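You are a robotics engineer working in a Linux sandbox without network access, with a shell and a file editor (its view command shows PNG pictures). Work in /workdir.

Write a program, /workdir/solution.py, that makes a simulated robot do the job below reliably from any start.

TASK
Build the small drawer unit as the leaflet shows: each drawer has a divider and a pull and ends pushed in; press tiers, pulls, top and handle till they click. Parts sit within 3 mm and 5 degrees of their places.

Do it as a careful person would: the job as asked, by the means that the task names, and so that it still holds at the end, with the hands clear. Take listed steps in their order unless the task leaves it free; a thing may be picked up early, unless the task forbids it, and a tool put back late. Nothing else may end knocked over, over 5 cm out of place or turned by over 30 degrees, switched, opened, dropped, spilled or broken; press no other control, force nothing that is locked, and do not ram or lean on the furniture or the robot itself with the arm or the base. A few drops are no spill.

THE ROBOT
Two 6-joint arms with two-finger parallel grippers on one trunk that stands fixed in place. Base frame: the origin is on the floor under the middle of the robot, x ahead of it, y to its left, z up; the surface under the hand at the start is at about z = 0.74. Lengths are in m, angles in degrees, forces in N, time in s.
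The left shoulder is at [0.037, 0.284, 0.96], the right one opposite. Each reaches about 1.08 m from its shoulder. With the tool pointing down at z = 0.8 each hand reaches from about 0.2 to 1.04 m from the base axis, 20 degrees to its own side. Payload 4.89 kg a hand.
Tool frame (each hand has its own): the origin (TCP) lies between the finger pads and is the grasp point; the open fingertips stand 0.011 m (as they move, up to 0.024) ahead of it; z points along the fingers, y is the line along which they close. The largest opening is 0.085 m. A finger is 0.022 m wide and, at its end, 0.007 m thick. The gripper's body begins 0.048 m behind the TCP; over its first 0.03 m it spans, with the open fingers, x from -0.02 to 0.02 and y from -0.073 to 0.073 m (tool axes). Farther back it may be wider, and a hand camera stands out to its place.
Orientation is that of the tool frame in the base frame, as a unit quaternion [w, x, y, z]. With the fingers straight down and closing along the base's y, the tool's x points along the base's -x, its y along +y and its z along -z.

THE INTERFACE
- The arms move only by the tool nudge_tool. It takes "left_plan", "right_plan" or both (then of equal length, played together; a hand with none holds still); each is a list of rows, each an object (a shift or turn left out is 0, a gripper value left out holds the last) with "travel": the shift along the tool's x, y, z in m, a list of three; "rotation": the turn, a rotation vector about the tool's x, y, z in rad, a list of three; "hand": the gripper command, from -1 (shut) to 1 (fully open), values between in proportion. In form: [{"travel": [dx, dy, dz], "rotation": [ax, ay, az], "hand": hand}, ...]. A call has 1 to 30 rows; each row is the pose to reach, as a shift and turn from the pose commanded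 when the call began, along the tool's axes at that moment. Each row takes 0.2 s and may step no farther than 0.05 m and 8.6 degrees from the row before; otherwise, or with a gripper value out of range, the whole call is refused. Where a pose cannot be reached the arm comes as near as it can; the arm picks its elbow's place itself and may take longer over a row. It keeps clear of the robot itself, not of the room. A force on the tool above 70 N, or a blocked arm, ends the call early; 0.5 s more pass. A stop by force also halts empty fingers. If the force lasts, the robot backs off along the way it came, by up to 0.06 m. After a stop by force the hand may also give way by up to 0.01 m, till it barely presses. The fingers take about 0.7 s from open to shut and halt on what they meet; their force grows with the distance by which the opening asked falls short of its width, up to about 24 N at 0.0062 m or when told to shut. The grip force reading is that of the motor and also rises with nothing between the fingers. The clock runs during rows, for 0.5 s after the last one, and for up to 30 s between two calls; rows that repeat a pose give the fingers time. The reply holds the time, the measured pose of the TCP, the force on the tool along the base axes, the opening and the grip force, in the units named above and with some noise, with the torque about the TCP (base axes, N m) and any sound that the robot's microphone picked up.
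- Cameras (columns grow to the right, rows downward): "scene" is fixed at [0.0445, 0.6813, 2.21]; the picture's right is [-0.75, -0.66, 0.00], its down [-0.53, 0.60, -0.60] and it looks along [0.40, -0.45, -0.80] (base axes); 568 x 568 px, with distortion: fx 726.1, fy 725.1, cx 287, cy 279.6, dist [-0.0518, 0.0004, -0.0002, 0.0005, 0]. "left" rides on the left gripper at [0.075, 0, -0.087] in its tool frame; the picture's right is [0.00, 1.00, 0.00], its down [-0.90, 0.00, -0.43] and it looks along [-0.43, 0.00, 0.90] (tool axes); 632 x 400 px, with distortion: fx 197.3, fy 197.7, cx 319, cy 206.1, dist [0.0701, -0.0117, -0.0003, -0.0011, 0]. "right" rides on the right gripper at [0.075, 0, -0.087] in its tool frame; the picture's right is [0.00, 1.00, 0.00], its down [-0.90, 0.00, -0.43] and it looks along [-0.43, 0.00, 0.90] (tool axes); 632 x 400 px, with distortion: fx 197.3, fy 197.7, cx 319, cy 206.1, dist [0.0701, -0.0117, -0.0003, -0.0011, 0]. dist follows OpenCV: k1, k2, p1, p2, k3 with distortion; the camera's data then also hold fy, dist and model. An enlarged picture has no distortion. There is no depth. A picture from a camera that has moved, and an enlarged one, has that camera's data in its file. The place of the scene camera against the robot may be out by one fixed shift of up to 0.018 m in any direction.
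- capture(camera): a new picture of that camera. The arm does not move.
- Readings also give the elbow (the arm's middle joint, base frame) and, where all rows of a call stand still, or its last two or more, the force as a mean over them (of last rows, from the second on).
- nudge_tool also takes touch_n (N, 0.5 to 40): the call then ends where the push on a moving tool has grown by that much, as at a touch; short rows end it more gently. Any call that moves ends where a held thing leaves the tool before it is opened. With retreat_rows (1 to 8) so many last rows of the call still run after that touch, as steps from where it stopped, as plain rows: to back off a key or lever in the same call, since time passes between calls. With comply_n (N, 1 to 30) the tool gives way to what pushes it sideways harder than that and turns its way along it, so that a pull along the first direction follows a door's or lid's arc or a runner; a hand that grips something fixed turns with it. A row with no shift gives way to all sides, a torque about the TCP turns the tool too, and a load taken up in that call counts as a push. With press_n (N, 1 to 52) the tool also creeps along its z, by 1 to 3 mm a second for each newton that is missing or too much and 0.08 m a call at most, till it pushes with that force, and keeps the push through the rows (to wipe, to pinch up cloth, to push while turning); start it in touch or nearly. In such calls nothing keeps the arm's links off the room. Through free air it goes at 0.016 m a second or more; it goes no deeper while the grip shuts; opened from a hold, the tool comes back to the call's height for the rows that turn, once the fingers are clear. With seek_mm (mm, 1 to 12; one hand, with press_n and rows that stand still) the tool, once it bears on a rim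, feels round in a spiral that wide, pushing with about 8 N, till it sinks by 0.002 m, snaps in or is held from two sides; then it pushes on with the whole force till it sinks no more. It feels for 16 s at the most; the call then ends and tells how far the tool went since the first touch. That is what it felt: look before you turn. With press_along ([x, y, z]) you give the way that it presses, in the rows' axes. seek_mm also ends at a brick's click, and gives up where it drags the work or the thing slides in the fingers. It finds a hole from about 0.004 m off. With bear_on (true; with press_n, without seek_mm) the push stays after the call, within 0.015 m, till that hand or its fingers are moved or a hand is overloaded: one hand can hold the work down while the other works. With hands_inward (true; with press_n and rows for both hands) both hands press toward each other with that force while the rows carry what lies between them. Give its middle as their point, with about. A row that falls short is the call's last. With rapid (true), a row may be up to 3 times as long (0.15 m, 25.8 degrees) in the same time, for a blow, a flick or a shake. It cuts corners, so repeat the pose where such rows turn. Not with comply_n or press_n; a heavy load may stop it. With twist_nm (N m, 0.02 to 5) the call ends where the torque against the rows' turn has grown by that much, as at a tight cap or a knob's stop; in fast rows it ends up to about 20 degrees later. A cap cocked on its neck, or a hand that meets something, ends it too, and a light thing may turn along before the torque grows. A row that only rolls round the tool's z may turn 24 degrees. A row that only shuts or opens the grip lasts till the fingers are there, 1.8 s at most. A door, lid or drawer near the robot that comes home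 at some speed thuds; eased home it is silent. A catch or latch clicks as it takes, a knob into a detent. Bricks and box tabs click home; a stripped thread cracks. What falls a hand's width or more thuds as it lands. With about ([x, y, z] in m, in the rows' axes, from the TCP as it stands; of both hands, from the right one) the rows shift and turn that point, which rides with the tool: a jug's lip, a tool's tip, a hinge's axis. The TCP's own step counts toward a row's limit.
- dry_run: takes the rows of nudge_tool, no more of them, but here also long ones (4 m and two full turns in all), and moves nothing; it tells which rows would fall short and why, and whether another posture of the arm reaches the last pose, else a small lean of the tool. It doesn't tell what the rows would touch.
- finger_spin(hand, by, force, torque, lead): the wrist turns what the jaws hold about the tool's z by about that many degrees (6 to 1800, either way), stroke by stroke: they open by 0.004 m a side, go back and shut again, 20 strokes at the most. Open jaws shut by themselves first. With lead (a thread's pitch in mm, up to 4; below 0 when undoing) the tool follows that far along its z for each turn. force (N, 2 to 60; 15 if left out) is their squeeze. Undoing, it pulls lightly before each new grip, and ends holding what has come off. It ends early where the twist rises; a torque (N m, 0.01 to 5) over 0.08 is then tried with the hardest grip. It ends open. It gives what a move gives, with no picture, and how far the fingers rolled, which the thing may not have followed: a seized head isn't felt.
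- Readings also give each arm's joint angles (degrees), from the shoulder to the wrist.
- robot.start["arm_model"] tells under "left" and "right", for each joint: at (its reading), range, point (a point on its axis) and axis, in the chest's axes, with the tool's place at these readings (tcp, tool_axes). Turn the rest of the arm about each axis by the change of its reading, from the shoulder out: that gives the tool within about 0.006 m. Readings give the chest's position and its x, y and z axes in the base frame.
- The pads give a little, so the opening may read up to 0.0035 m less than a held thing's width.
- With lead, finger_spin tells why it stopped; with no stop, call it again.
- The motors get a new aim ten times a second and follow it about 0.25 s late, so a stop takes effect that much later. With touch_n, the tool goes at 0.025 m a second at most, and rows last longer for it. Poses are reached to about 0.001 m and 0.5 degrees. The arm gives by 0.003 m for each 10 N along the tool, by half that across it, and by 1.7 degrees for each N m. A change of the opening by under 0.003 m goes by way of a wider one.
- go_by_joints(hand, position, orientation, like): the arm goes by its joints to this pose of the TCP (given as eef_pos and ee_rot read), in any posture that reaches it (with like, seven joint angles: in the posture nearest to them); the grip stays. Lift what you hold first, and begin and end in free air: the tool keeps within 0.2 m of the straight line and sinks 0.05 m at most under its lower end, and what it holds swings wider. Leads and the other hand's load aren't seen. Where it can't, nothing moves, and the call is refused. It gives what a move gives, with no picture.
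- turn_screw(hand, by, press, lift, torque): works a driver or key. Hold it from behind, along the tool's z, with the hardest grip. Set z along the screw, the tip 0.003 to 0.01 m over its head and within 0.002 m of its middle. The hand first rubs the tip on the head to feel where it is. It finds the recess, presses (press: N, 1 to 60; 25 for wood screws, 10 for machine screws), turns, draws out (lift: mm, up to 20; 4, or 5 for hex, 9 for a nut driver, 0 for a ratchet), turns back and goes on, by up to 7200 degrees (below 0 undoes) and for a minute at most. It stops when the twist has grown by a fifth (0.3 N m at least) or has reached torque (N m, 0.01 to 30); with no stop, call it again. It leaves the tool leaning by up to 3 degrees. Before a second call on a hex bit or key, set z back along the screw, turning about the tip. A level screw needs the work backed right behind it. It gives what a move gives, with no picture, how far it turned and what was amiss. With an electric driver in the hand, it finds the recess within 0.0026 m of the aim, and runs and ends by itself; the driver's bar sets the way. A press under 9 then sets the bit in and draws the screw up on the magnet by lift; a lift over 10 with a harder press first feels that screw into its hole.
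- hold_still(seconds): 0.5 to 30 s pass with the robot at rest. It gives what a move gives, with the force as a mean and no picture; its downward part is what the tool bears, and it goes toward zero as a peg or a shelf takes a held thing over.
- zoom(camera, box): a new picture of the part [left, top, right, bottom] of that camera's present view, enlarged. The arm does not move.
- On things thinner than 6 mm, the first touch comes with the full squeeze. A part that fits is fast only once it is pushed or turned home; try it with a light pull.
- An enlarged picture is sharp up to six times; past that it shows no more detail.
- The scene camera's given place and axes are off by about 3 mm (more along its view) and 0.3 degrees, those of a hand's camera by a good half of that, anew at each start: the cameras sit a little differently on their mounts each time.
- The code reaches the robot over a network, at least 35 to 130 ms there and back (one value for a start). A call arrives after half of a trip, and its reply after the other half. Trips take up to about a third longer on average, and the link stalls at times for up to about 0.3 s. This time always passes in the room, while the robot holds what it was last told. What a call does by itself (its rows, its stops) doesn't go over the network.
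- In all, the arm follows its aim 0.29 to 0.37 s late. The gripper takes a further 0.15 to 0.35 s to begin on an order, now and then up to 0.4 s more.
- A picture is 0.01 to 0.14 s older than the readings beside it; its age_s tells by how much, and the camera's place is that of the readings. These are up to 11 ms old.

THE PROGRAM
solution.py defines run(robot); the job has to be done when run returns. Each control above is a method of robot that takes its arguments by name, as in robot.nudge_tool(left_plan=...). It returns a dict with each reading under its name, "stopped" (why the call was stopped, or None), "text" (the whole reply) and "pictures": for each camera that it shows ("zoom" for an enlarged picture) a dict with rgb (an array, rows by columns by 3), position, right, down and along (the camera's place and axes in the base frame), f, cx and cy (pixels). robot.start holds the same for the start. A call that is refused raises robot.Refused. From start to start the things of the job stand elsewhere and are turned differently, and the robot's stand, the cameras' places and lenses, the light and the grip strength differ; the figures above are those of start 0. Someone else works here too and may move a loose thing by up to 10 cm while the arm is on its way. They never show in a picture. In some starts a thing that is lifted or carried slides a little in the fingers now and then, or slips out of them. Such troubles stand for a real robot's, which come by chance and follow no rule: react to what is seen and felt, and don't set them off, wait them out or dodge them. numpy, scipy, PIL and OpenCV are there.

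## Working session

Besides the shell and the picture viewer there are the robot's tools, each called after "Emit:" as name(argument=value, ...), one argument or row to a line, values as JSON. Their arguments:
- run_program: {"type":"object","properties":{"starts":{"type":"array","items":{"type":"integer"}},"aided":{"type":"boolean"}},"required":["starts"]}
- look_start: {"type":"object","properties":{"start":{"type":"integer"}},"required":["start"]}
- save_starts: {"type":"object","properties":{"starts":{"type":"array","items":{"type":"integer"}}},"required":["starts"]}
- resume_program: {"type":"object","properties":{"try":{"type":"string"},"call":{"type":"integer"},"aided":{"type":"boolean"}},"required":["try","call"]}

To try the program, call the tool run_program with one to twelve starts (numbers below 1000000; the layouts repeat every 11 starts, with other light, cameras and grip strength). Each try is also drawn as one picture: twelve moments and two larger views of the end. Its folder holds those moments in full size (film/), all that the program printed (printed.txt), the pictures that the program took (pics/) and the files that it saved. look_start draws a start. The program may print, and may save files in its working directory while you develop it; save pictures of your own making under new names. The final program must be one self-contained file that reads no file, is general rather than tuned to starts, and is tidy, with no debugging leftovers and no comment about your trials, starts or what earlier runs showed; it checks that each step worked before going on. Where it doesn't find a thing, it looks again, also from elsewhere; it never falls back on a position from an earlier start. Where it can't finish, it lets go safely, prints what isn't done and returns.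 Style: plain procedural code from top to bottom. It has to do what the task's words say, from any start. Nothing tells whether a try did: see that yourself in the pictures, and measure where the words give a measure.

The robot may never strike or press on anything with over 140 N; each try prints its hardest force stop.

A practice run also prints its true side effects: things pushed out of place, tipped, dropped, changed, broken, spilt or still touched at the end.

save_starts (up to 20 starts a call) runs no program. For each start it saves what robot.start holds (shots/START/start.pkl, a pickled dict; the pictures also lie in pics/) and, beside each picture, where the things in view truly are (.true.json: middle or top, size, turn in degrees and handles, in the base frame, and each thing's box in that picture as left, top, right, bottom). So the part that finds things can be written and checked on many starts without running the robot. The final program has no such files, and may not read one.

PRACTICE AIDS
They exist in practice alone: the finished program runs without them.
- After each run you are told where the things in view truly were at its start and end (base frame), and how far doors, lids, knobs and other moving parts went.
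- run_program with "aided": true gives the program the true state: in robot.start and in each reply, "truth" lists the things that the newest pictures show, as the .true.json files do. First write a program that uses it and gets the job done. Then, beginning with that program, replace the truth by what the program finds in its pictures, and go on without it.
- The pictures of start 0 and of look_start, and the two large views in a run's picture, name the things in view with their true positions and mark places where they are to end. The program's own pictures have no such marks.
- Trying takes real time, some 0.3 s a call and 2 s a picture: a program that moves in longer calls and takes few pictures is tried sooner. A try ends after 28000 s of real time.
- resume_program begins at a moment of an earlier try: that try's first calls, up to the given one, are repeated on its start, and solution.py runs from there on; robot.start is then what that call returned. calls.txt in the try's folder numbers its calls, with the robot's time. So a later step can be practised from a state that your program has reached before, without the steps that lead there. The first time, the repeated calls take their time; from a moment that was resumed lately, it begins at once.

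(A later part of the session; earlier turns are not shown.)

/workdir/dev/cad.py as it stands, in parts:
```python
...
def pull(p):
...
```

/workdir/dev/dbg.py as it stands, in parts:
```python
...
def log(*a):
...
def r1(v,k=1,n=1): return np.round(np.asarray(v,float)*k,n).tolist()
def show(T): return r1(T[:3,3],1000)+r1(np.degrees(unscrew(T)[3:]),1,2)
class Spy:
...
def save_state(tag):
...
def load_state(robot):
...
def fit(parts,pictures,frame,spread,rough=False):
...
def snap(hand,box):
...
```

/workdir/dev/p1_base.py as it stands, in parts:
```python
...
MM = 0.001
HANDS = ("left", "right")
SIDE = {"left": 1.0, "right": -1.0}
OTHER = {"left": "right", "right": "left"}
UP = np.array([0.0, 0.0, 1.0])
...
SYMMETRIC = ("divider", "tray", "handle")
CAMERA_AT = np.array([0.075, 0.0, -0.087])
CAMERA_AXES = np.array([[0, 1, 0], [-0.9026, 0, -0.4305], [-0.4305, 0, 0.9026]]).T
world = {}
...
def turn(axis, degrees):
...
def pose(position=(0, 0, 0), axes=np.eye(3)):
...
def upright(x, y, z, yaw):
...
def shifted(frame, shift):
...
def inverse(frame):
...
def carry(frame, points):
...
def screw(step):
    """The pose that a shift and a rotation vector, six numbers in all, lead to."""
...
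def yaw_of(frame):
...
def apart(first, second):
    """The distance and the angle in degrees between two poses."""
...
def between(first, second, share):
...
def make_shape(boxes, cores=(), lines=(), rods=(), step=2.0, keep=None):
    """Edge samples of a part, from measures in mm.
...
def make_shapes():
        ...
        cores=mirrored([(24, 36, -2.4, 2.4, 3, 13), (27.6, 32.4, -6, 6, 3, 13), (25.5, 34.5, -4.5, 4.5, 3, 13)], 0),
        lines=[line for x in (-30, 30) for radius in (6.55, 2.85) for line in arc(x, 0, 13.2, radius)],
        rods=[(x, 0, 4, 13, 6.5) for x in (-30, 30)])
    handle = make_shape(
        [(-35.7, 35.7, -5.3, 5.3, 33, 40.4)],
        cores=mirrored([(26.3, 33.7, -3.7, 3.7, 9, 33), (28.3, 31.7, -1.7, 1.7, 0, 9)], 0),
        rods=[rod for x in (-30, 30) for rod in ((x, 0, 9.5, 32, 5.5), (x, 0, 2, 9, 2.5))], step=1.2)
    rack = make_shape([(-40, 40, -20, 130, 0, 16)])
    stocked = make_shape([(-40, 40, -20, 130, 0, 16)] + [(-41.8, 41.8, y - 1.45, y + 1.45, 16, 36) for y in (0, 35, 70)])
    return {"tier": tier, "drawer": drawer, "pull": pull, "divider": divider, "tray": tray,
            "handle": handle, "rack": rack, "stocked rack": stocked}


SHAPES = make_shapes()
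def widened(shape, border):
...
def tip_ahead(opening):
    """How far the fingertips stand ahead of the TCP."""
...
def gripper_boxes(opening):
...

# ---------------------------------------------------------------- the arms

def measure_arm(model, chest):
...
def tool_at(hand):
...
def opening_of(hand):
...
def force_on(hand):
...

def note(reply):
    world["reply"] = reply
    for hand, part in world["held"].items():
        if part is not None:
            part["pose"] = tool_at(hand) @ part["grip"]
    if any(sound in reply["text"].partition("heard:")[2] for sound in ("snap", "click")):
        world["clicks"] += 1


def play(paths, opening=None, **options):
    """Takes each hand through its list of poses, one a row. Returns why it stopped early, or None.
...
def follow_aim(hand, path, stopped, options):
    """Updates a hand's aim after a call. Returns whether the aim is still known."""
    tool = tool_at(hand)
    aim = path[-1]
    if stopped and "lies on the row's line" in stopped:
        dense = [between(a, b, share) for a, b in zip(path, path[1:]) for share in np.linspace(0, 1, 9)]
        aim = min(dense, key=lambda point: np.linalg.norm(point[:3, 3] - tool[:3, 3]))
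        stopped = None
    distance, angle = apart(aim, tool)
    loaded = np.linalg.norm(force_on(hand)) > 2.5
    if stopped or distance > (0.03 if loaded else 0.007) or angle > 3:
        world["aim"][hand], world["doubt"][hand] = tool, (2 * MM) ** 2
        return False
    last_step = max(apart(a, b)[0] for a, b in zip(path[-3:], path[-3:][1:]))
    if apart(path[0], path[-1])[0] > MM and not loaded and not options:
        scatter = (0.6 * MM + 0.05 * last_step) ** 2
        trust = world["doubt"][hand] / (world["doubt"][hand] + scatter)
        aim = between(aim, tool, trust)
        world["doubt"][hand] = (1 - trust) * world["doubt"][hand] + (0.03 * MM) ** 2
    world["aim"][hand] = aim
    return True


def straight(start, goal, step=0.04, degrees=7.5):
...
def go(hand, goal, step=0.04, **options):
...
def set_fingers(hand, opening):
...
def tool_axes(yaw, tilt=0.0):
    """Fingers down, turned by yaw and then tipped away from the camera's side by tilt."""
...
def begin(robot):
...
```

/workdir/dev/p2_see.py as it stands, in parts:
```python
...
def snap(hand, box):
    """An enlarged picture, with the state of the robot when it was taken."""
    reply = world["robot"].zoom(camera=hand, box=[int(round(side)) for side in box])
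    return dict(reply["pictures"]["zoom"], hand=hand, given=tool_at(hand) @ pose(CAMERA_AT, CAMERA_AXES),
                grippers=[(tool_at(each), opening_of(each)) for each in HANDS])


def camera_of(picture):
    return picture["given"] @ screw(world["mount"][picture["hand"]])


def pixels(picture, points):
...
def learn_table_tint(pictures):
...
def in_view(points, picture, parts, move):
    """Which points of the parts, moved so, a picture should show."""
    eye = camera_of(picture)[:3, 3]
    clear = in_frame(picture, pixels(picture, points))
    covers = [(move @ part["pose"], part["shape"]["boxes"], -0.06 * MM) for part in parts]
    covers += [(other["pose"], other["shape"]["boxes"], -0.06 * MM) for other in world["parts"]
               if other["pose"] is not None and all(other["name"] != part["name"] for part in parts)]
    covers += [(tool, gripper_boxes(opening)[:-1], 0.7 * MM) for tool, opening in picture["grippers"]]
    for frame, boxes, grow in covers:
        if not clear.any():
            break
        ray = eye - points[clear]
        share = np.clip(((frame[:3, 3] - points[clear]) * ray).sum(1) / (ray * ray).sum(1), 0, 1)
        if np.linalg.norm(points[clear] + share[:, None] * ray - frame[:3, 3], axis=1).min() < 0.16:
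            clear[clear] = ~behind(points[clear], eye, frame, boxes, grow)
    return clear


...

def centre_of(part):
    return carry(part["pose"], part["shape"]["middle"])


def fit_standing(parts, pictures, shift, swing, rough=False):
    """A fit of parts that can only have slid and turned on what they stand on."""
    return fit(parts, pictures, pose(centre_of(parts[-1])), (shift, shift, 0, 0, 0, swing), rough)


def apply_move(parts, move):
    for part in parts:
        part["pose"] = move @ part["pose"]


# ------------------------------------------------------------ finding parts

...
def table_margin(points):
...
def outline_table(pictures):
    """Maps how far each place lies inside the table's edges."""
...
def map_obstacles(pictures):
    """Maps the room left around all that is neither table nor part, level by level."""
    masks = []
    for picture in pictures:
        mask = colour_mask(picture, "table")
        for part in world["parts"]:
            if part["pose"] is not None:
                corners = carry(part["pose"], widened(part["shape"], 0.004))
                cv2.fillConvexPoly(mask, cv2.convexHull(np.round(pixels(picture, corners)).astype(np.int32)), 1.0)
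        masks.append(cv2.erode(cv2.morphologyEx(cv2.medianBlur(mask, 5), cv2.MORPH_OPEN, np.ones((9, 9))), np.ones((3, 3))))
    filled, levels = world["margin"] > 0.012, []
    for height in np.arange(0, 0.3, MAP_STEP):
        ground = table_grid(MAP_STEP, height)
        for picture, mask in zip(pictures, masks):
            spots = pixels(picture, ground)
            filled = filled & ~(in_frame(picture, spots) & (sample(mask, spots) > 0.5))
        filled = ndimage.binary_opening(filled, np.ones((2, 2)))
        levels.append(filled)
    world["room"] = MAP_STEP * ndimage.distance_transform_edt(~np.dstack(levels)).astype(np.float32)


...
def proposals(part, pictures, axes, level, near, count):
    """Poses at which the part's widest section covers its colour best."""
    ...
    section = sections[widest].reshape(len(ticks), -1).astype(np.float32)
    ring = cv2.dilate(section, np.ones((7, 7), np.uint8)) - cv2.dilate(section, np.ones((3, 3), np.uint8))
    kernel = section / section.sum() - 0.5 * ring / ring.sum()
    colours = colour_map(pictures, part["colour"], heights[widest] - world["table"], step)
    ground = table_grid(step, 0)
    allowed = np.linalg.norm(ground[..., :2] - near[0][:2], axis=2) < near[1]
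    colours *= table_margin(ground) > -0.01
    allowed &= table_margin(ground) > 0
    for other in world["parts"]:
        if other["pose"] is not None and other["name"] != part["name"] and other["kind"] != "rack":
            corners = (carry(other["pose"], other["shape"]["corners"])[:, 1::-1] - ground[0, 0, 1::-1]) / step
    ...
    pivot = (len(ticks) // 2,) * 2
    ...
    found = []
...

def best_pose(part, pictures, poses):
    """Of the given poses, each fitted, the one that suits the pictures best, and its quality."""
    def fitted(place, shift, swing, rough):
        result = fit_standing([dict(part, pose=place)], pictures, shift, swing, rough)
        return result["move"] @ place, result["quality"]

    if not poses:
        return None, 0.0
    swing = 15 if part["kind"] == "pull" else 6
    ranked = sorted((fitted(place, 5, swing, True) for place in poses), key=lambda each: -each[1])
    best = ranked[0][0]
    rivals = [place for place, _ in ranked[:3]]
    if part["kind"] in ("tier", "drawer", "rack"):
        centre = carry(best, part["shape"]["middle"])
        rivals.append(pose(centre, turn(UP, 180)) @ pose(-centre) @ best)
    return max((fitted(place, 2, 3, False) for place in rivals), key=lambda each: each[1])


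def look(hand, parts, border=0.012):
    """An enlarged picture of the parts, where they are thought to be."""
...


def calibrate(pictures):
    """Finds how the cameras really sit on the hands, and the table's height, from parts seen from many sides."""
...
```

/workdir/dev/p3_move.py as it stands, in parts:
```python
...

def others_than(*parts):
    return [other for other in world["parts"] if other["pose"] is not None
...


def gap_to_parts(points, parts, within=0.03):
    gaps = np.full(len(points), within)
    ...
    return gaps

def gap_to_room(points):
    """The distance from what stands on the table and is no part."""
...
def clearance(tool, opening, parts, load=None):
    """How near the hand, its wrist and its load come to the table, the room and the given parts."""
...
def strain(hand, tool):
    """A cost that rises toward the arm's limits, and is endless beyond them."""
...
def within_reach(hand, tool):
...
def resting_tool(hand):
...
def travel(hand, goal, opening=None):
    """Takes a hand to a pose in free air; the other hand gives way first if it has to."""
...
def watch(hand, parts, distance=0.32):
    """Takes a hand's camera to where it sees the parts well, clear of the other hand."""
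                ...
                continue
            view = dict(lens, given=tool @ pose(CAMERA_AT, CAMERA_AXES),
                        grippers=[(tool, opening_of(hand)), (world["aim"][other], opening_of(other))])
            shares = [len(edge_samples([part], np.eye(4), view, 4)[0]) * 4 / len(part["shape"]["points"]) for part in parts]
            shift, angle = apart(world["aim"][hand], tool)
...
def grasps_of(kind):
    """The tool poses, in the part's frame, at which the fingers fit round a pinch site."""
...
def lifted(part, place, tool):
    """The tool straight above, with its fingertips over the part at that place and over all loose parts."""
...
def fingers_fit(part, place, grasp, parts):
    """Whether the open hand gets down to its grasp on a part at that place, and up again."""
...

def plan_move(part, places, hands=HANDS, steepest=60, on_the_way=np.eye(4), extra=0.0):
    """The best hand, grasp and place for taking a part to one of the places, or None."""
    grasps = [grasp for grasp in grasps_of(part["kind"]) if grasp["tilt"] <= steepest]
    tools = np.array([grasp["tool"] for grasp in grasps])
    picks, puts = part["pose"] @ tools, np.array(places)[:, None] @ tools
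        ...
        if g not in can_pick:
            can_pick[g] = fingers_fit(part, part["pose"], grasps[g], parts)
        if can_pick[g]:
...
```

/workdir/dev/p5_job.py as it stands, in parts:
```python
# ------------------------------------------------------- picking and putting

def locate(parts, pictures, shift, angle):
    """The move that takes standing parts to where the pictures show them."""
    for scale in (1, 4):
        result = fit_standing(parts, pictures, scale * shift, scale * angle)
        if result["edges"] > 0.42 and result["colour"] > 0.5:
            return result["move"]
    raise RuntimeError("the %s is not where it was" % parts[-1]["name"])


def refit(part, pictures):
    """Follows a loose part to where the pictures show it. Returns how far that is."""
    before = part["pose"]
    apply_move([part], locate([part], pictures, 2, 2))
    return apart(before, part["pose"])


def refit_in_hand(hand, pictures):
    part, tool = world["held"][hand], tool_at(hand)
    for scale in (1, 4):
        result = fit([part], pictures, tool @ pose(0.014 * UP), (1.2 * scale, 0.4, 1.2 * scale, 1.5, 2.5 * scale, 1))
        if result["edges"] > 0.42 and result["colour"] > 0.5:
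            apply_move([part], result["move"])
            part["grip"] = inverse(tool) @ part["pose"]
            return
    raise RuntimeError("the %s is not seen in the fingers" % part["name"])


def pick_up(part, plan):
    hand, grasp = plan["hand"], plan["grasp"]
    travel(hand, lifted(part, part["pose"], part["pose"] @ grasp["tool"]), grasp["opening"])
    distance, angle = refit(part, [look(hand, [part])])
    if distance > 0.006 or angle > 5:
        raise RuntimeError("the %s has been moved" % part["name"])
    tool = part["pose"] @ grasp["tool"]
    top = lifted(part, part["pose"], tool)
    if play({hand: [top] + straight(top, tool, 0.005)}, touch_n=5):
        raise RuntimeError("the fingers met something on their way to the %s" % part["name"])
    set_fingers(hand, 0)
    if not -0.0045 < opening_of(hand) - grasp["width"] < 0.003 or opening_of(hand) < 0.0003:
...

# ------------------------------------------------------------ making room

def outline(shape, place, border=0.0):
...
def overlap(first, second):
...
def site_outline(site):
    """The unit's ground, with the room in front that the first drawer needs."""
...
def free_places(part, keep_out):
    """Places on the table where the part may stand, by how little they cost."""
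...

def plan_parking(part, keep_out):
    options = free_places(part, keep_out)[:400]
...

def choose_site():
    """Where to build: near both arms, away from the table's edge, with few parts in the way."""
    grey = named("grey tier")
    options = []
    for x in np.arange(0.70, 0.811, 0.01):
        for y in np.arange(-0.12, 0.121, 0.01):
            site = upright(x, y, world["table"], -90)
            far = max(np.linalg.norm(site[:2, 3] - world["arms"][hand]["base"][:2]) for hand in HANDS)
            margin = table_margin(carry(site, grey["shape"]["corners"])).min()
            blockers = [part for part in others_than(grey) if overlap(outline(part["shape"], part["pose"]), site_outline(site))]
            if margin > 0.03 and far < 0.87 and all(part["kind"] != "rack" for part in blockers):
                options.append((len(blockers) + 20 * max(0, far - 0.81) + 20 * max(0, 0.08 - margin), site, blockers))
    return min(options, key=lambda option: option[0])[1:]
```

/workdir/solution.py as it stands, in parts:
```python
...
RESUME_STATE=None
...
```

View /workdir/tmp/a.png

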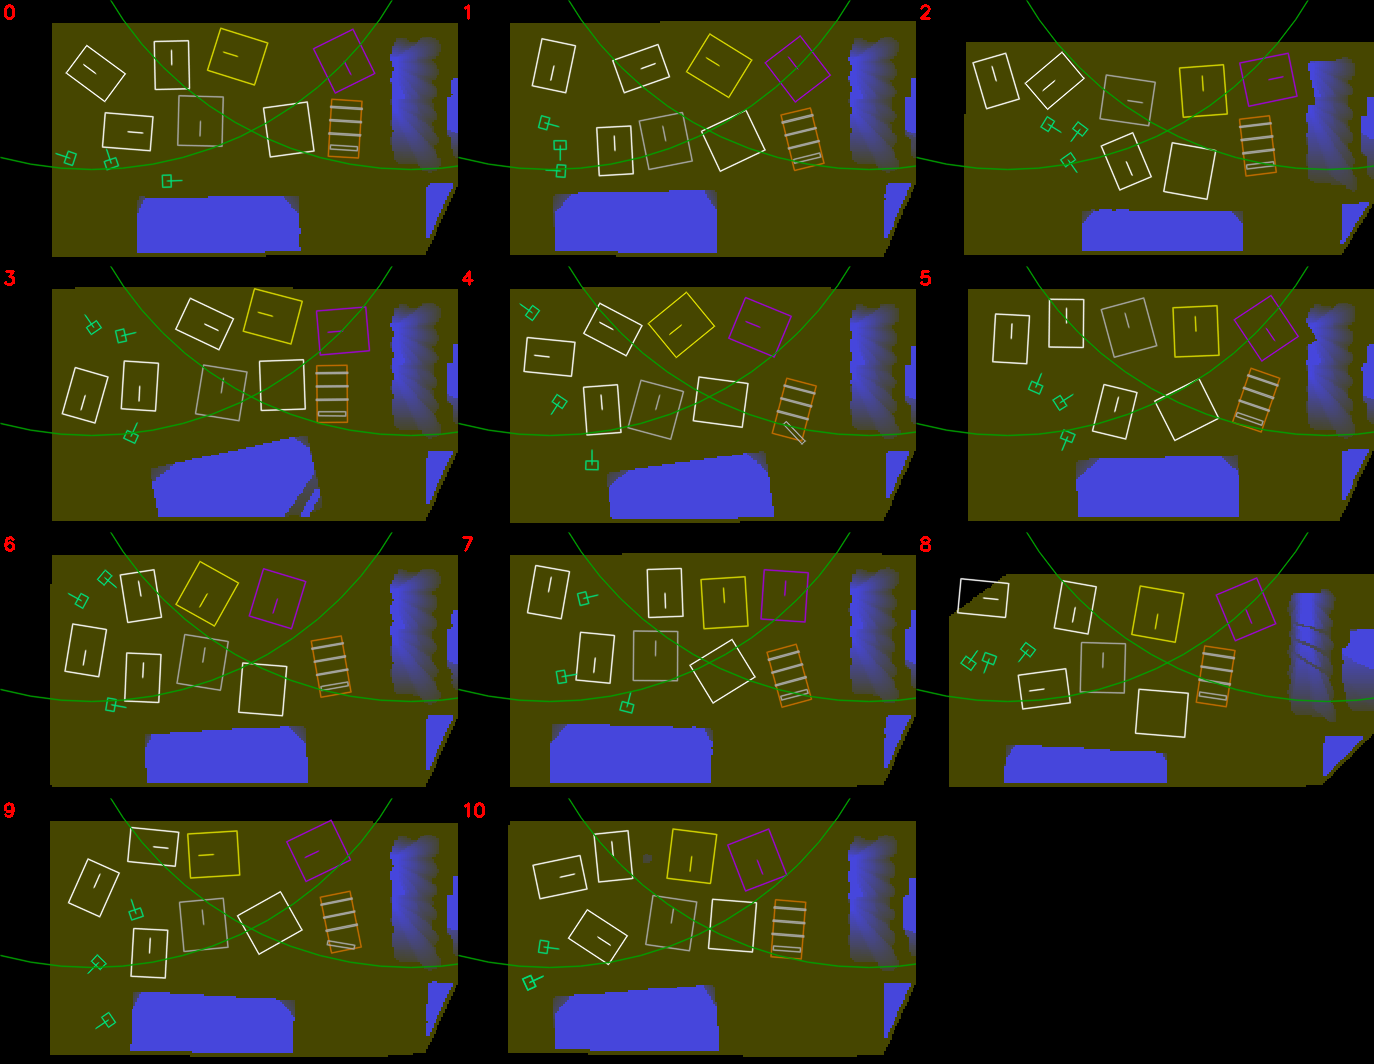

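```bash
cd /workdir && python - <<'E'
s=open('dev/p1_base.py').read()
s=s.replace('''    stocked = make_shape([(-40, 40, -20, 130, 0, 16)] + [(-41.8, 41.8, y - 1.45, y + 1.45, 16, 36) for y in (0, 35, 70)])
''','').replace('''"tray": tray,
            "handle": handle, "rack": rack, "stocked rack": stocked}''','''"tray": tray, "handle": handle, "rack": rack}''')
s=s.replace('''    if any(sound in reply["text"].partition("heard:")[2] for sound in ("snap", "click")):
        world["clicks"] += 1
''','''    listen(reply)
''').replace('''def note(reply):''','''def listen(reply):
    world["clicks"] += any(sound in reply["text"].partition("heard:")[2] for sound in ("snap", "click"))


def note(reply):''')
old=s[s.index('    last_step = max('):s.index('    world["aim"][hand] = aim\n')]
s=s.replace(old,'''    if apart(path[0], aim)[0] > MM and not loaded and not (options and world["reply"]["stopped"]):
        last_step = max(apart(a, b)[0] for a, b in zip(path[-3:], path[-3:][1:]))
        doubt = world["doubt"][hand] + (0.15 * MM + 0.002 * apart(path[0], aim)[0]) ** 2
        trust = doubt / (doubt + (0.55 * MM + 0.05 * last_step) ** 2)
        aim, world["doubt"][hand] = between(aim, tool, trust), (1 - trust) * doubt
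''')
s=s.replace('''# ---------------------------------------------------------------- the arms
''','''# ------------------------------------------------------ what rests on what

def new_part(name, kind, colour):
    """A part of the job. It is placed once it belongs to the unit, and fast once it has clicked onto its base."""
    part = {"name": name, "kind": kind, "colour": colour, "shape": SHAPES[kind],
            "pose": None, "base": None, "placed": False, "fast": False}
    world["parts"].append(part)
    return part


def named(name):
    return next(part for part in world["parts"] if part["name"] == name)


def mounted_on(base):
    return [part for part in world["parts"] if part["base"] is base]


def holder_of(part):
    return next((hand for hand in HANDS if world["held"][hand] is part), None)


def centre_of(part):
    return carry(part["pose"], part["shape"]["middle"])


def put(part, place):
    """Notes where a part is, or None if that isn't known; what rests on it goes along."""
    part["pose"] = place
    for rider in mounted_on(part):
        put(rider, None if place is None else place @ rider["seat"])


def mount(part, base, seat):
    part.update(base=base, seat=seat)
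    put(part, None if base["pose"] is None else base["pose"] @ seat)


def with_riders(part, place, only_fast=False):
    """Copies of a part and of what rests on it, as they would stand with the part at that place."""
    return [dict(part, pose=place)] + [copy for rider in mounted_on(part) if rider["fast"] or not only_fast
                                       for copy in with_riders(rider, place @ rider["seat"], only_fast)]


def others_than(*parts):
    return [other for other in world["parts"] if other["pose"] is not None
            and all(other["name"] != part["name"] for part in parts if part is not None)]


# ---------------------------------------------------------------- the arms
''')
open('dev/p1_base.py','w').write(s)

s=open('dev/p3_move.py').read()
s=s.replace(s[s.index('def others_than'):s.index('def gap_to_parts')],'')
open('dev/p3_move.py','w').write(s)

s=open('dev/p2_see.py').read()
s=s.replace('''    return dict(reply["pictures"]["zoom"], hand=hand, given=tool_at(hand) @ pose(CAMERA_AT, CAMERA_AXES),
                grippers=[(tool_at(each), opening_of(each)) for each in HANDS])''','''    listen(reply)
    return dict(reply["pictures"]["zoom"], hand=hand, tools={each: tool_at(each) for each in HANDS})''')
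s=s.replace('''    return picture["given"] @ screw(world["mount"][picture["hand"]])''','''    return picture["tools"][picture["hand"]] @ pose(CAMERA_AT, CAMERA_AXES) @ screw(world["mount"][picture["hand"]])''')
s=s.replace('''    covers += [(other["pose"], other["shape"]["boxes"], -0.06 * MM) for other in world["parts"]
               if other["pose"] is not None and all(other["name"] != part["name"] for part in parts)]
    covers += [(tool, gripper_boxes(opening)[:-1], 0.7 * MM) for tool, opening in picture["grippers"]]
''','''    covers += [(picture["tools"][holder_of(other)] @ other["grip"] if holder_of(other) else other["pose"],
                other["shape"]["boxes"], -0.06 * MM) for other in others_than(*parts)]
    covers += [(picture["tools"][hand], gripper_boxes(opening_of(hand))[:-1], 0.7 * MM) for hand in HANDS]
''')
s=s.replace(s[s.index('def centre_of'):s.index('def fit_standing')],'')
s=s.replace('''pose(centre_of(parts[-1])), (shift''','''pose(centre_of(parts[0])), (shift''')
s=s.replace(s[s.index('def apply_move'):s.index('# ------------------------------------------------------------ finding parts')],'''def is_sound(result):
    return result["edges"] > 0.42 and result["colour"] > 0.35


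def follow(part, pictures):
    """Follows a standing part, and first its base, to where the pictures show it. Returns whether they do."""
    while part["fast"]:
        part = part["base"]
    if part["base"] is not None:
        follow(part["base"], pictures)
    group = with_riders(part, part["pose"], only_fast=True)
    result = fit_standing(group, pictures, 1.5, 1.2)
    if result["edges"] < 0.6:
        result = max(result, fit_standing(group, pictures, 7, 6), key=lambda each: each["edges"])
    if is_sound(result):
        put(part, result["move"] @ part["pose"])
        if part["base"] is not None:
            part["seat"] = inverse(part["base"]["pose"]) @ part["pose"]
    return is_sound(result)


''')
old=s[s.index('def best_pose'):s.index('def look(')]
s=s.replace(old,'''def best_pose(part, pictures, poses):
    """Of the given poses, each fitted, the one that suits the pictures best, and its quality."""
    def fitted(place, shift, swing, rough):
        result = fit_standing(with_riders(part, place), pictures, shift, swing, rough)
        return result["move"] @ place, result["quality"]

    if not poses:
        return None, 0.0
    swing = 15 if part["kind"] == "pull" else 6
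    ranked = sorted((fitted(place, 5, swing, True) for place in poses), key=lambda each: -each[1])
    best = ranked[0][0]
    rivals = [place for place, _ in ranked[:3]]
    if part["kind"] in ("tier", "drawer", "rack"):
        centre = carry(best, part["shape"]["middle"])
        rivals.append(pose(centre, turn(UP, 180)) @ pose(-centre) @ best)
    return max((fitted(place, 2, 3, False) for place in rivals), key=lambda each: each[1])


''')
s=s.replace('''    for other in world["parts"]:
        if other["pose"] is not None and other["name"] != part["name"] and other["kind"] != "rack":''','''    for other in others_than(part):
        if other["kind"] != "rack" and not holder_of(other):''')
s=s.replace('''        for part in world["parts"]:
            if part["pose"] is not None:
                corners = carry(part["pose"], widened(part["shape"], 0.004))
                cv2.fillConvexPoly(mask, cv2.convexHull(np.round(pixels(picture, corners)).astype(np.int32)), 1.0)
''','''        for part in others_than(*world["held"].values()):
            corners = carry(part["pose"], widened(part["shape"], 0.004))
            cv2.fillConvexPoly(mask, cv2.convexHull(np.round(pixels(picture, corners)).astype(np.int32)), 1.0)
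''')
open('dev/p2_see.py','w').write(s)

s=open('dev/p3_move.py').read()
s=s.replace('''            view = dict(lens, given=tool @ pose(CAMERA_AT, CAMERA_AXES),
                        grippers=[(tool, opening_of(hand)), (world["aim"][other], opening_of(other))])
''','''            view = dict(lens, tools={hand: tool, other: tool_at(other)})
''')
open('dev/p3_move.py','w').write(s)
E
cat > dev/p4_find.py <<'E'
# -------------------------------------------------------------- the survey

# Stops of both hands: x, the left and the right y, height, yaw and tilt.
SURVEYS = (
    [(0.775, 0.36, -0.16, 0.28, 0, 0), (0.895, 0.36, -0.16, 0.28, 0, 15),
     (0.895, 0.1, -0.42, 0.28, 0, 15), (0.775, 0.1, -0.42, 0.28, 0, 0)],
    [(0.72, 0.05, -0.52, 0.27, -30, 0), (0.88, 0.2, -0.52, 0.27, 0, 20),
     (0.86, 0.24, -0.29, 0.27, -60, 0), (0.72, 0.24, -0.29, 0.27, 60, 0)])
CLOSE_VIEWS = [(0.76, 0.2, -0.26, 0.16, -115, 0), (0.78, 0.2, -0.26, 0.17, 0, 10), (0.76, 0.22, -0.28, 0.16, 115, 0)]


def list_parts():
    for colour in ("grey", "yellow", "purple"):
        new_part(colour + " tier", "tier", colour)
    new_part("top tray", "tray", "white")
    for kind, colour in (("drawer", "white"), ("pull", "teal")):
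        for number in (1, 2, 3):
            new_part("%s %d" % (kind, number), kind, colour)
    rack = new_part("rack", "rack", "wood")
    for slot in range(3):
        mount(new_part("divider %d" % (slot + 1), "divider", "grey"), rack, pose((0, 0.035 * slot, 0.006)))
    new_part("handle", "handle", "grey")


def overview(stops):
    """Both hands take a picture at each stop."""
    pictures = []
    for x, left_y, right_y, height, yaw, tilt in stops:
        paths = {hand: swing(hand, world["aim"][hand], pose((x, y, world["table"] + height), tool_axes(yaw * SIDE[hand], tilt)))
                 for hand, y in zip(HANDS, (left_y, right_y))}
        if play({hand: path + path[-1:] for hand, path in paths.items()}):
            raise RuntimeError("the hands were stopped during the survey")
        for hand in HANDS:
            lens = world["lens"][hand]
            pictures.append(snap(hand, (lens["cx"] - 190, 0, lens["cx"] + 190, 240)))
    return pictures


def find(part, pictures, last):
    """Looks for an upright part, with all that rests on it; last is where it was, or None."""
    rack, anywhere = named("rack"), ((0.9, 0.0), 1.0)
    poses = [last] if last is not None and all(
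        apart(last, other["pose"])[0] > 0.015 for other in others_than(part) if other["kind"] == part["kind"]) else []
    if part["placed"]:
        top = max((copy for copy in with_riders(part, np.eye(4)) if copy["kind"] in ("tier", "drawer", "tray")),
                  key=lambda copy: copy["pose"][2, 3])
        poses += [place @ inverse(top["pose"]) for place in
                  proposals(top, pictures, np.eye(3), world["table"] + top["pose"][2, 3], (last[:3, 3], 0.15), 8)]
    elif part["kind"] == "handle" and rack["pose"] is not None:
        holes = rack["pose"] @ pose((0, 0.107, 0.007))
        poses += [holes] + proposals(part, pictures, np.eye(3), world["table"] + 0.016, (holes[:3, 3], 0.06), 8)
    else:
        poses += proposals(part, pictures, np.eye(3), world["table"], anywhere, 12)
    place, quality = best_pose(part, pictures, poses)
    if quality > 0.2:
        put(part, place)


def survey():
    """Finds every part anew, looking from more places if one is missing."""
    loose = [part for part in mounted_on(None) if not holder_of(part)]
    last = {part["name"]: part["pose"] for part in loose}
    pictures = []
    for stops in SURVEYS:
        pictures += overview(stops)
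        if not world["tint"]:
            learn_table_tint(pictures)
            outline_table(pictures)
        for part in loose:
            put(part, None)
        for part in loose:
            find(part, pictures, last[part["name"]])
        if all(part["pose"] is not None for part in loose):
            break
    for part in loose:
        if part["pose"] is None and part["placed"]:
            put(part, last[part["name"]])
    return pictures
E
python - <<'E'
s=open('/workdir/dev/p5_job.py').read()
head='''# ------------------------------------------------------- picking and putting

def refit_in_hand(hand, pictures):
    """Finds how the held part really sits in the fingers."""
    part, tool = world["held"][hand], tool_at(hand)
    pads = tool @ pose(0.014 * UP)
    result = fit([part], pictures, pads, (1.2, 0.3, 1.2, 1, 2.5, 0.7))
    if result["edges"] < 0.6:
        result = max(result, fit([part], pictures, pads, (5, 0.4, 5, 2, 10, 1.5)), key=lambda each: each["edges"])
    if not is_sound(result):
        raise RuntimeError("the %s is not seen in the fingers" % part["name"])
    part["pose"] = result["move"] @ part["pose"]
    part["grip"] = inverse(tool) @ part["pose"]


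def guide(hand, places, step=0.003, **options):
    """Takes the held part through the places."""
    path = [world["aim"][hand]]
    for place in places:
        path += straight(path[-1], place @ inverse(world["held"][hand]["grip"]), step, 700 * step)
    return play({hand: path[1:]}, **options)


def pick_up(part, plan):
    hand, grasp, thought = plan["hand"], plan["grasp"], part["pose"]
    travel(hand, lifted(part, thought, thought @ grasp["tool"]), grasp["opening"])
    if not follow(part, [look(hand, [part], 0.02)]):
        raise RuntimeError("the %s is not where it was" % part["name"])
    distance, angle = apart(thought, part["pose"])
    if distance > 0.006 or angle > 5:
        raise RuntimeError("the %s has been moved" % part["name"])
    tool = part["pose"] @ grasp["tool"]
    top = lifted(part, part["pose"], tool)
    if play({hand: straight(world["aim"][hand], top) + straight(top, tool, 0.005)}, touch_n=5):
        raise RuntimeError("the fingers met something on their way to the %s" % part["name"])
    set_fingers(hand, 0)
    if not max(0.0007, grasp["width"] - 0.0045) < opening_of(hand) < grasp["width"] + 0.003:
        set_fingers(hand, grasp["opening"])
        raise RuntimeError("the fingers did not close on the %s" % part["name"])
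    part.update(base=None, grip=inverse(grasp["tool"]), grasp=grasp)
    world["held"][hand] = part
    low = carry(part["pose"], part["shape"]["corners"])[:, 2].min()
    clear = shifted(tool, UP * 0.016)
    if play({hand: straight(tool, clear, 0.004) + straight(clear, shifted(tool, UP * max(0.045, world["table"] + 0.066 - low)), 0.02)}):
        raise RuntimeError("the %s could not be lifted" % part["name"])


def let_go(hand):
    part = world["held"][hand]
    if np.linalg.norm(force_on(hand)) > 2.5:
        go(hand, tool_at(hand), 0.004)
    world["held"][hand] = None
    set_fingers(hand, part["grasp"]["opening"])
    if go(hand, lifted(part, part["pose"], world["aim"][hand]), 0.01):
        raise RuntimeError("the hand could not draw back from the %s" % part["name"])


def set_down(part, place):
    hand = holder_of(part)
    travel(hand, shifted(place, 0.066 * UP) @ inverse(part["grip"]))
    refit_in_hand(hand, [look(hand, [part])])
    guide(hand, [shifted(place, 0.062 * UP)], 0.01)
    guide(hand, [shifted(place, -0.004 * UP)], 0.004, touch_n=3)
    if abs(part["pose"][2, 3] - place[2, 3]) > 0.006:
        raise RuntimeError("the %s met something above the table" % part["name"])
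    let_go(hand)
    part["pose"] = place
    if not follow(part, [look(hand, [part])]):
        raise RuntimeError("the %s does not stand where it was put" % part["name"])


'''
s=head+s[s.index('# ------------------------------------------------------------ making room'):]
old=s[s.index('def plan_parking'):s.index('def choose_site')]
s=s.replace(old,'''def park(part, keep_out, then=lambda moved: True):
    """Moves a part to a free place on the table, one at which then(part) holds."""
    options, hand = free_places(part, keep_out), holder_of(part)
    for _ in range(12):
        best = options[:400]
        plan = plan_move(part, [place for _, place in best], extra=[2 * cost for cost, _ in best]) if best else None
        if plan is None:
            options = options[400:]
        elif then(dict(part, pose=plan["place"])):
            if not hand:
                pick_up(part, plan)
            return set_down(part, plan["place"])
        else:
            options = [(cost, place) for cost, place in options
                       if apart(place, plan["place"])[0] > 0.04 or apart(place, plan["place"])[1] > 45]
    raise RuntimeError("there is no place for the %s" % part["name"])


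def in_the_way(site):
    return [part for part in others_than(named("grey tier"), *world["held"].values())
            if not part["placed"] and part["kind"] != "rack" and part["base"] is None
            and overlap(outline(part["shape"], part["pose"]), site_outline(site))]


''')
old=s[s.index('def choose_site'):]
s=s.replace(old,'''def choose_site():
    """Where to build: near both arms, away from the table's edge, with few parts in the way."""
    rack, options = named("rack"), []
    for x in np.arange(0.66, 0.851, 0.01):
        for y in np.arange(-0.12, 0.121, 0.01):
            site = upright(x, y, world["table"], -90)
            corners = carry(site, SHAPES["tier"]["corners"])
            far = max(np.linalg.norm(site[:2, 3] - world["arms"][hand]["base"][:2]) for hand in HANDS)
            margin = table_margin(corners).min()
            if (margin > 0.03 and far < 0.89 and gap_to_room(corners).min() > 0.02
                    and (rack["pose"] is None or not overlap(outline(rack["shape"], rack["pose"], 0.02), site_outline(site)))):
                options.append((len(in_the_way(site)) + 20 * max(0, far - 0.81) + 20 * max(0, 0.08 - margin), site))
    if not options:
        raise RuntimeError("there is no room to build")
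    return min(options, key=lambda option: option[0])[1]
''')
open('/workdir/dev/p5_job.py','w').write(s)

s=open('/workdir/dev/p3_move.py').read()
s=s.replace('''def plan_move(part, places, hands=HANDS, steepest=60, on_the_way=np.eye(4), extra=0.0):
    """The best hand, grasp and place for taking a part to one of the places, or None."""
    grasps = [grasp for grasp in grasps_of(part["kind"]) if grasp["tilt"] <= steepest]
''','''def plan_move(part, places, steepest=60, on_the_way=np.eye(4), extra=0.0):
    """The best hand, grasp and place for taking a part to one of the places, or None."""
    hands, grasps = HANDS, [grasp for grasp in grasps_of(part["kind"]) if grasp["tilt"] <= steepest]
    if holder_of(part):
        hands, grasps = [holder_of(part)], [dict(part["grasp"], tool=inverse(part["grip"]))]
''').replace('''can_pick[g] = fingers_fit(part, part["pose"], grasps[g], parts)''','''can_pick[g] = holder_of(part) or fingers_fit(part, part["pose"], grasps[g], parts)''')
open('/workdir/dev/p3_move.py','w').write(s)
E
cat > dev/p6_build.py <<'E'
# ------------------------------------------------------------------ joining

# Where each kind of part sits on its base, and how far above that it first meets the base.
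SEATS = {"drawer": (0, -0.001, 0.003), "pull": (0, -0.06957, 0.018), "divider": (0, 0.0121, 0.0024),
         "tier": (0, 0, 0.044), "tray": (0, 0, 0.044), "handle": (0, 0, 0.0043)}
RIMS = {"drawer": 0.047, "pull": 0.018, "divider": 0.034, "tier": 0.006, "tray": 0.006, "handle": 0.009}
PRESS_SPOTS = {"pull": (0, 0.006, 0.018), "tier": (0, 0, 0.003), "tray": (0, 0, 0.003), "handle": (0, 0, 0.0404)}
SEARCH = [(0, 0), (0, 0), (0, 0), (0, 0.9), (0, -0.9), (0.9, 0), (-0.9, 0), (1, 1), (-1, -1), (1, -1), (-1, 1)]


def way_in(kind):
    """Where a part is lowered, from its seat: a drawer comes down further forward, and then slides in."""
    return pose((0, -0.02 * (kind == "drawer"), 0))


def descent(kind):
    """The poses through which a part is lowered. A drawer leans, so that one edge finds its wall first."""
    if kind != "drawer":
        return [pose(-0.002 * UP)]
    edge = [(42.5, 50, 6), (42.5, 36, 6), (46, 36, 6), (46, 36, 0), (45, 30, 0), (45, -2, 0)]
    return [pose((x * MM, 0, z * MM), turn((0, 1, 0), lean)) @ pose((-0.045, 0, 0)) for x, z, lean in edge]


def plan_joining(part, base, steepest=35):
    place = base["pose"] @ pose(SEATS[part["kind"]])
    places = [place, place @ pose(axes=turn(UP, 180))] if part["kind"] in SYMMETRIC else [place]
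    return plan_move(part, places, steepest, way_in(part["kind"]))


def insert(part, base, seat):
    """Lowers the held part onto its seat; where it lands on a rim it is lifted and tried again."""
    hand, entry = holder_of(part), seat @ way_in(part["kind"])
    gate = pose((RIMS[part["kind"]] + 0.005) * UP)
    travel(hand, shifted(base["pose"] @ entry @ gate, 0.022 * UP) @ inverse(part["grip"]))
    watch(OTHER[hand], [part, base])
    for attempt, (x, y) in enumerate(SEARCH):
        if attempt % 2 == 0:
            pictures = [look(hand, [part]), look(OTHER[hand], [part, base])]
            refit_in_hand(hand, pictures)
            if not follow(base, pictures):
                raise RuntimeError("the %s is not where it was" % base["name"])
            if plan_joining(part, base) is None:
                raise RuntimeError("the %s sits badly in the fingers" % part["name"])
        aim = base["pose"] @ entry @ pose((x * MM, y * MM, 0))
        clicks = world["clicks"]
        if guide(hand, [shifted(aim @ gate, 0.022 * UP * (attempt == 0)), aim @ gate], 0.004):
            raise RuntimeError("the %s was stopped above its seat" % part["name"])
        guide(hand, [aim @ step for step in descent(part["kind"])], 0.0025, touch_n=3)
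        if opening_of(hand) < 0.0007:
            raise RuntimeError("the %s has left the fingers" % part["name"])
        height = part["pose"][2, 3] - aim[2, 3]
        if height < 0.0035 or world["clicks"] > clicks:
            break
        guide(hand, [shifted(part["pose"], (gate[2, 3] - height + 0.002) * UP)], 0.004)
    else:
        raise RuntimeError("the %s does not go onto its seat" % part["name"])
    if part["kind"] == "drawer":
        guide(hand, [base["pose"] @ place @ pose((0, MM, MM)) for place in (entry, seat)], touch_n=4)
    let_go(hand)


def fingertip_plan(spot, ways):
    """The best hand, and its pose, for the shut fingertips to touch a spot while they point one of the ways."""
    options = []
    for hand in HANDS:
        for axes in ways:
            tool = pose(spot - axes[:, 2] * tip_ahead(0), axes)
            near = tool @ pose(-0.012 * UP)
            cost = max(strain(hand, tool), strain(hand, shifted(near, 0.06 * UP)))
            if np.isfinite(cost) and clearance(near, 0, others_than()) > 0.003:
                distance, angle = apart(world["aim"][hand], near)
                options.append((cost + 5 * distance + angle / 200, hand, tool))
    if not options:
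        raise RuntimeError("the fingertips can't get there")
    return min(options, key=lambda option: option[0])[1:]


def press(part):
    """Presses a part down with the shut fingertips, ever harder, till it clicks."""
    hand, tool = fingertip_plan(carry(part["pose"], PRESS_SPOTS[part["kind"]]),
                                [tool_axes(yaw_of(part["pose"]) + yaw, tilt) for yaw in (0, 90, 180, 270) for tilt in (0,)])
    above, clicks = shifted(tool, 0.06 * UP), world["clicks"]
    travel(hand, above, 0)
    go(hand, shifted(tool, 0.008 * UP), 0.012, touch_n=5)
    for depth in (3, 6, 10, 15, 20, 25):
        if go(hand, shifted(tool, -depth * MM * UP), 0.002) or world["clicks"] > clicks:
            break
    play({hand: straight(world["aim"][hand], shifted(tool, 0.004 * UP), 0.003) + straight(tool, above, 0.015)})
    return hand


def inspect(part, base, seat, hand):
    """Looks how a part lies on its base. Returns how far that is from its seat, in m and degrees."""
    pictures = [look(hand, [part]), look(OTHER[hand], [part, base])]
    follow(base, pictures)
    result = {"edges": 0.0}
    for height in (0, RIMS[part["kind"]]):
        place = base["pose"] @ seat @ pose(height * UP)
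        if result["edges"] < 0.62:
            other = fit([dict(part, pose=place)], pictures, pose(carry(place, part["shape"]["middle"])), (1.2, 1.2, 1.5, 1.5, 1.5, 1))
            result = max(result, dict(other, place=other["move"] @ place), key=lambda each: each["edges"])
    if not is_sound(result):
        raise RuntimeError("the %s is not seen on its seat" % part["name"])
    mount(part, base, inverse(base["pose"]) @ result["place"])
    return apart(seat, part["seat"])


def join(part, base, plan):
    hand, seat = plan["hand"], inverse(base["pose"]) @ plan["place"]
    if not holder_of(part):
        pick_up(part, plan)
    clicks = world["clicks"]
    insert(part, base, seat)
    distance, angle = inspect(part, base, seat, hand)
    clicking = part["kind"] in PRESS_SPOTS
    if clicking and world["clicks"] == clicks and distance < 0.004:
        distance, angle = inspect(part, base, seat, press(part))
    if clicking and world["clicks"] == clicks:
        raise RuntimeError("the %s has not clicked" % part["name"])
    if distance > 0.004 or angle > 4:
        raise RuntimeError("the %s does not sit right" % part["name"])
    part.update(placed=True, fast=clicking)
    if part["kind"] == "drawer":
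        seat = upright(*part["seat"][:2, 3], seat[2, 3], yaw_of(part["seat"]))
    mount(part, base, seat)


def push_in(drawer):
    """Pushes a drawer home by its pull."""
    front = drawer["base"]["pose"]
    inward = front[:3, 1]
    knob = carry(drawer["pose"] @ pose(SEATS["pull"]), (0, -0.012, 0.009))
    hand, tool = fingertip_plan(knob - 0.006 * inward - 0.006 * UP,
                                [tool_axes(yaw_of(front) + 90, tilt) for tilt in (45, 55)])
    back = shifted(tool, -0.02 * inward)
    out = SEATS["drawer"][1] - drawer["seat"][1, 3]
    travel(hand, shifted(back, -0.02 * inward), 0)
    go(hand, back, 0.005)
    go(hand, shifted(tool, (out + 0.002) * inward), 0.002, touch_n=6)
    go(hand, shifted(back, -0.02 * inward), 0.005)


def drawers_out():
    """Looks at the front of the unit. Returns the drawers that are not pushed in."""
    drawers = [part for part in world["parts"] if part["kind"] == "drawer" and part["placed"]]
    pulls = [part for part in world["parts"] if part["kind"] == "pull" and part["placed"]]
    rest()
    for hand in HANDS:
        watch(hand, pulls, 0.3)
    pictures = [look(hand, drawers + pulls, 0.02) for hand in HANDS]
    for drawer in drawers:
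        if not follow(drawer, pictures):
            raise RuntimeError("the %s is not seen in the unit" % drawer["name"])
    return [drawer for drawer in drawers if SEATS["drawer"][1] - drawer["seat"][1, 3] > 0.9 * MM]


# ------------------------------------------------------------------ the job

def still_to_do():
    """The leaflet's steps that are left: the name or kind of each part, and the part that it goes onto."""
    def fitted(kind, base):
        return next((part for part in world["parts"] if part["kind"] == kind and part["placed"]
                     and base is not None and part["base"] is base), None)

    steps, base = [], None
    for name in ("grey tier", "purple tier", "yellow tier", "top tray", "handle"):
        part = named(name)
        steps += [] if part["placed"] else [(name, base)]
        if part["kind"] == "tier":
            drawer = fitted("drawer", part)
            steps += [(kind, onto) for kind, onto in (("drawer", part), ("pull", drawer), ("divider", drawer))
                      if fitted(kind, onto) is None]
        base = part
    return steps


def lay_foundation():
    """Clears a site and sets the grey tier on it, one move at a time."""
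    grey = named("grey tier")
    if "site" not in world:
        world["site"] = choose_site()
    site = world["site"]
    blockers = in_the_way(site)
    if blockers:
        return park(grey if holder_of(grey) else blockers[0], [site_outline(site)])
    plan = plan_move(grey, [site])
    if plan is None:
        return park(grey, [], lambda moved: plan_move(moved, [site]))
    if not holder_of(grey):
        pick_up(grey, plan)
    set_down(grey, site)
    grey["placed"] = True


def advance(wanted, base):
    """Makes one move toward the next step."""
    parts = [part for part in others_than() if wanted in (part["name"], part["kind"]) and not part["placed"]]
    parts = [part for part in parts if holder_of(part) or part["base"] is base is not None] or parts
    if not parts:
        raise RuntimeError("no %s is to be seen" % wanted)
    site = named("grey tier")["pose"] if base is not None else world.get("site")
    keep_out = [] if site is None else [site_outline(site)]
    for load in world["held"].values():
        if load is not None and all(load is not part for part in parts):
            return park(load, keep_out)
    if base is None:
        return lay_foundation()
    plans = [(plan_joining(part, base), part) for part in parts]
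    plans = sorted((each for each in plans if each[0]), key=lambda each: each[0]["cost"])
    if plans:
        return join(plans[0][1], base, plans[0][0])
    blockers = in_the_way(site)
    if blockers and not holder_of(parts[0]):
        return park(blockers[0], keep_out)
    return park(parts[0], keep_out, lambda moved: plan_joining(moved, base))


def rest():
    """Takes both hands up and out of the way."""
    for hand in sorted(HANDS, key=lambda each: -world["aim"][each][2, 3]):
        travel(hand, resting_tool(hand))


def recover():
    """After a step went wrong: backs off, and finds out where everything is now."""
    for hand, part in world["held"].items():
        if part is not None and opening_of(hand) < 0.0007:
            world["held"][hand] = part["pose"] = None
    for hand in HANDS:
        tool = tool_at(hand)
        if clearance(tool, opening_of(hand), others_than(world["held"][hand]), world["held"][hand]) < 0.015:
            go(hand, within_reach(hand, shifted(tool, 0.06 * UP)), 0.006, touch_n=20)
    rest()
    map_obstacles(survey())


def run(robot):
    begin(robot)
    list_parts()
    pictures = survey()
    calibrate(pictures + overview(CLOSE_VIEWS))
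    map_obstacles(pictures)
    work(robot)


def work(robot):
    troubles, pushes, shaken = 0, 0, False
    while troubles < 6:
        try:
            if shaken:
                recover()
                shaken = False
            steps = still_to_do()
            if steps:
                advance(*steps[0])
                continue
            drawers = drawers_out()
            if not drawers or pushes > 2:
                break
            pushes += 1
            for drawer in drawers:
                push_in(drawer)
        except (RuntimeError, robot.Refused) as trouble:
            print("Trouble:", trouble)
            troubles, shaken = troubles + 1, True
    rest()
    print("Not done:" if still_to_do() else "Done.", ", ".join(name for name, _ in still_to_do()))
E
cat >> dev/dbg.py <<'E'
_print=print
def print(*a):
    log('PRINT',*a)
    if a and a[0]=='Trouble:': log(''.join(traceback.format_exc().splitlines(True)[-9:-1:2]))
    _print(*[str(x)[:90] for x in a])
def _wrap(name,pre,post=None):
    f=globals()[name]
    def g(*a,**k):
        if pre: log('>>',name,pre(*a,**k))
        r=f(*a,**k)
        if post: log('<<',name,post(r,*a,**k))
        return r
    globals()[name]=g
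def _adv(w,b):
    save_state(w); return w
_wrap('advance',_adv)
_wrap('pick_up',lambda p,pl:(p['name'],pl['hand'],'tilt',pl['grasp']['tilt'],'w',round(pl['grasp']['width']*1000,1),r1(pl['grasp']['tool'][:3,3],1000,0),round(float(pl['cost']),1)))
_wrap('set_down',lambda p,pl:(p['name'],show(pl)))
_wrap('press',lambda p:p['name'])
_wrap('push_in',lambda p:(p['name'],show(p['seat'])))
_wrap('inspect',None,lambda r,p,b,s,h:(p['name'],show(inverse(s)@p['seat'])))
_wrap('refit_in_hand',None,lambda r,h,pics:show(world['held'][h]['grip']@world['held'][h]['grasp']['tool']))
_wrap('drawers_out',None,lambda r:[show(p['seat']) for p in world['parts'] if p['kind']=='drawer'])
_wrap('survey',lambda:'',lambda r:[(p['name'],None if p['pose'] is None else r1(p['pose'][:3,3],1000,0)+[round(yaw_of(p['pose']))]) for p in mounted_on(None)])
_wrap('recover',lambda:save_state('recover'))
_wrap('guide',None,lambda r,h,places,*a,**k:show(inverse(places[-1])@world['held'][h]['pose']) if world['held'][h] else '')
_best=best_pose
def best_pose(part,pictures,poses):
    r=_best(part,pictures,poses); log('  best',part['name'],len(poses),'q%.2f'%r[1]); return r
E
cat > dev/full.py <<'E'
_run=run
def run(robot):
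    robot=Spy(robot)
    try:
        if RESUME_STATE: load_state(robot); work(robot)
        else: _run(robot)
    except Exception: log(traceback.format_exc()); _print('CRASH')
    log('== end real %.0f'%(time.time()-_t0))
E
python dev/build.py full && python -m pyflakes solution.py 2>/dev/null | head
```

```text
(no output)
```

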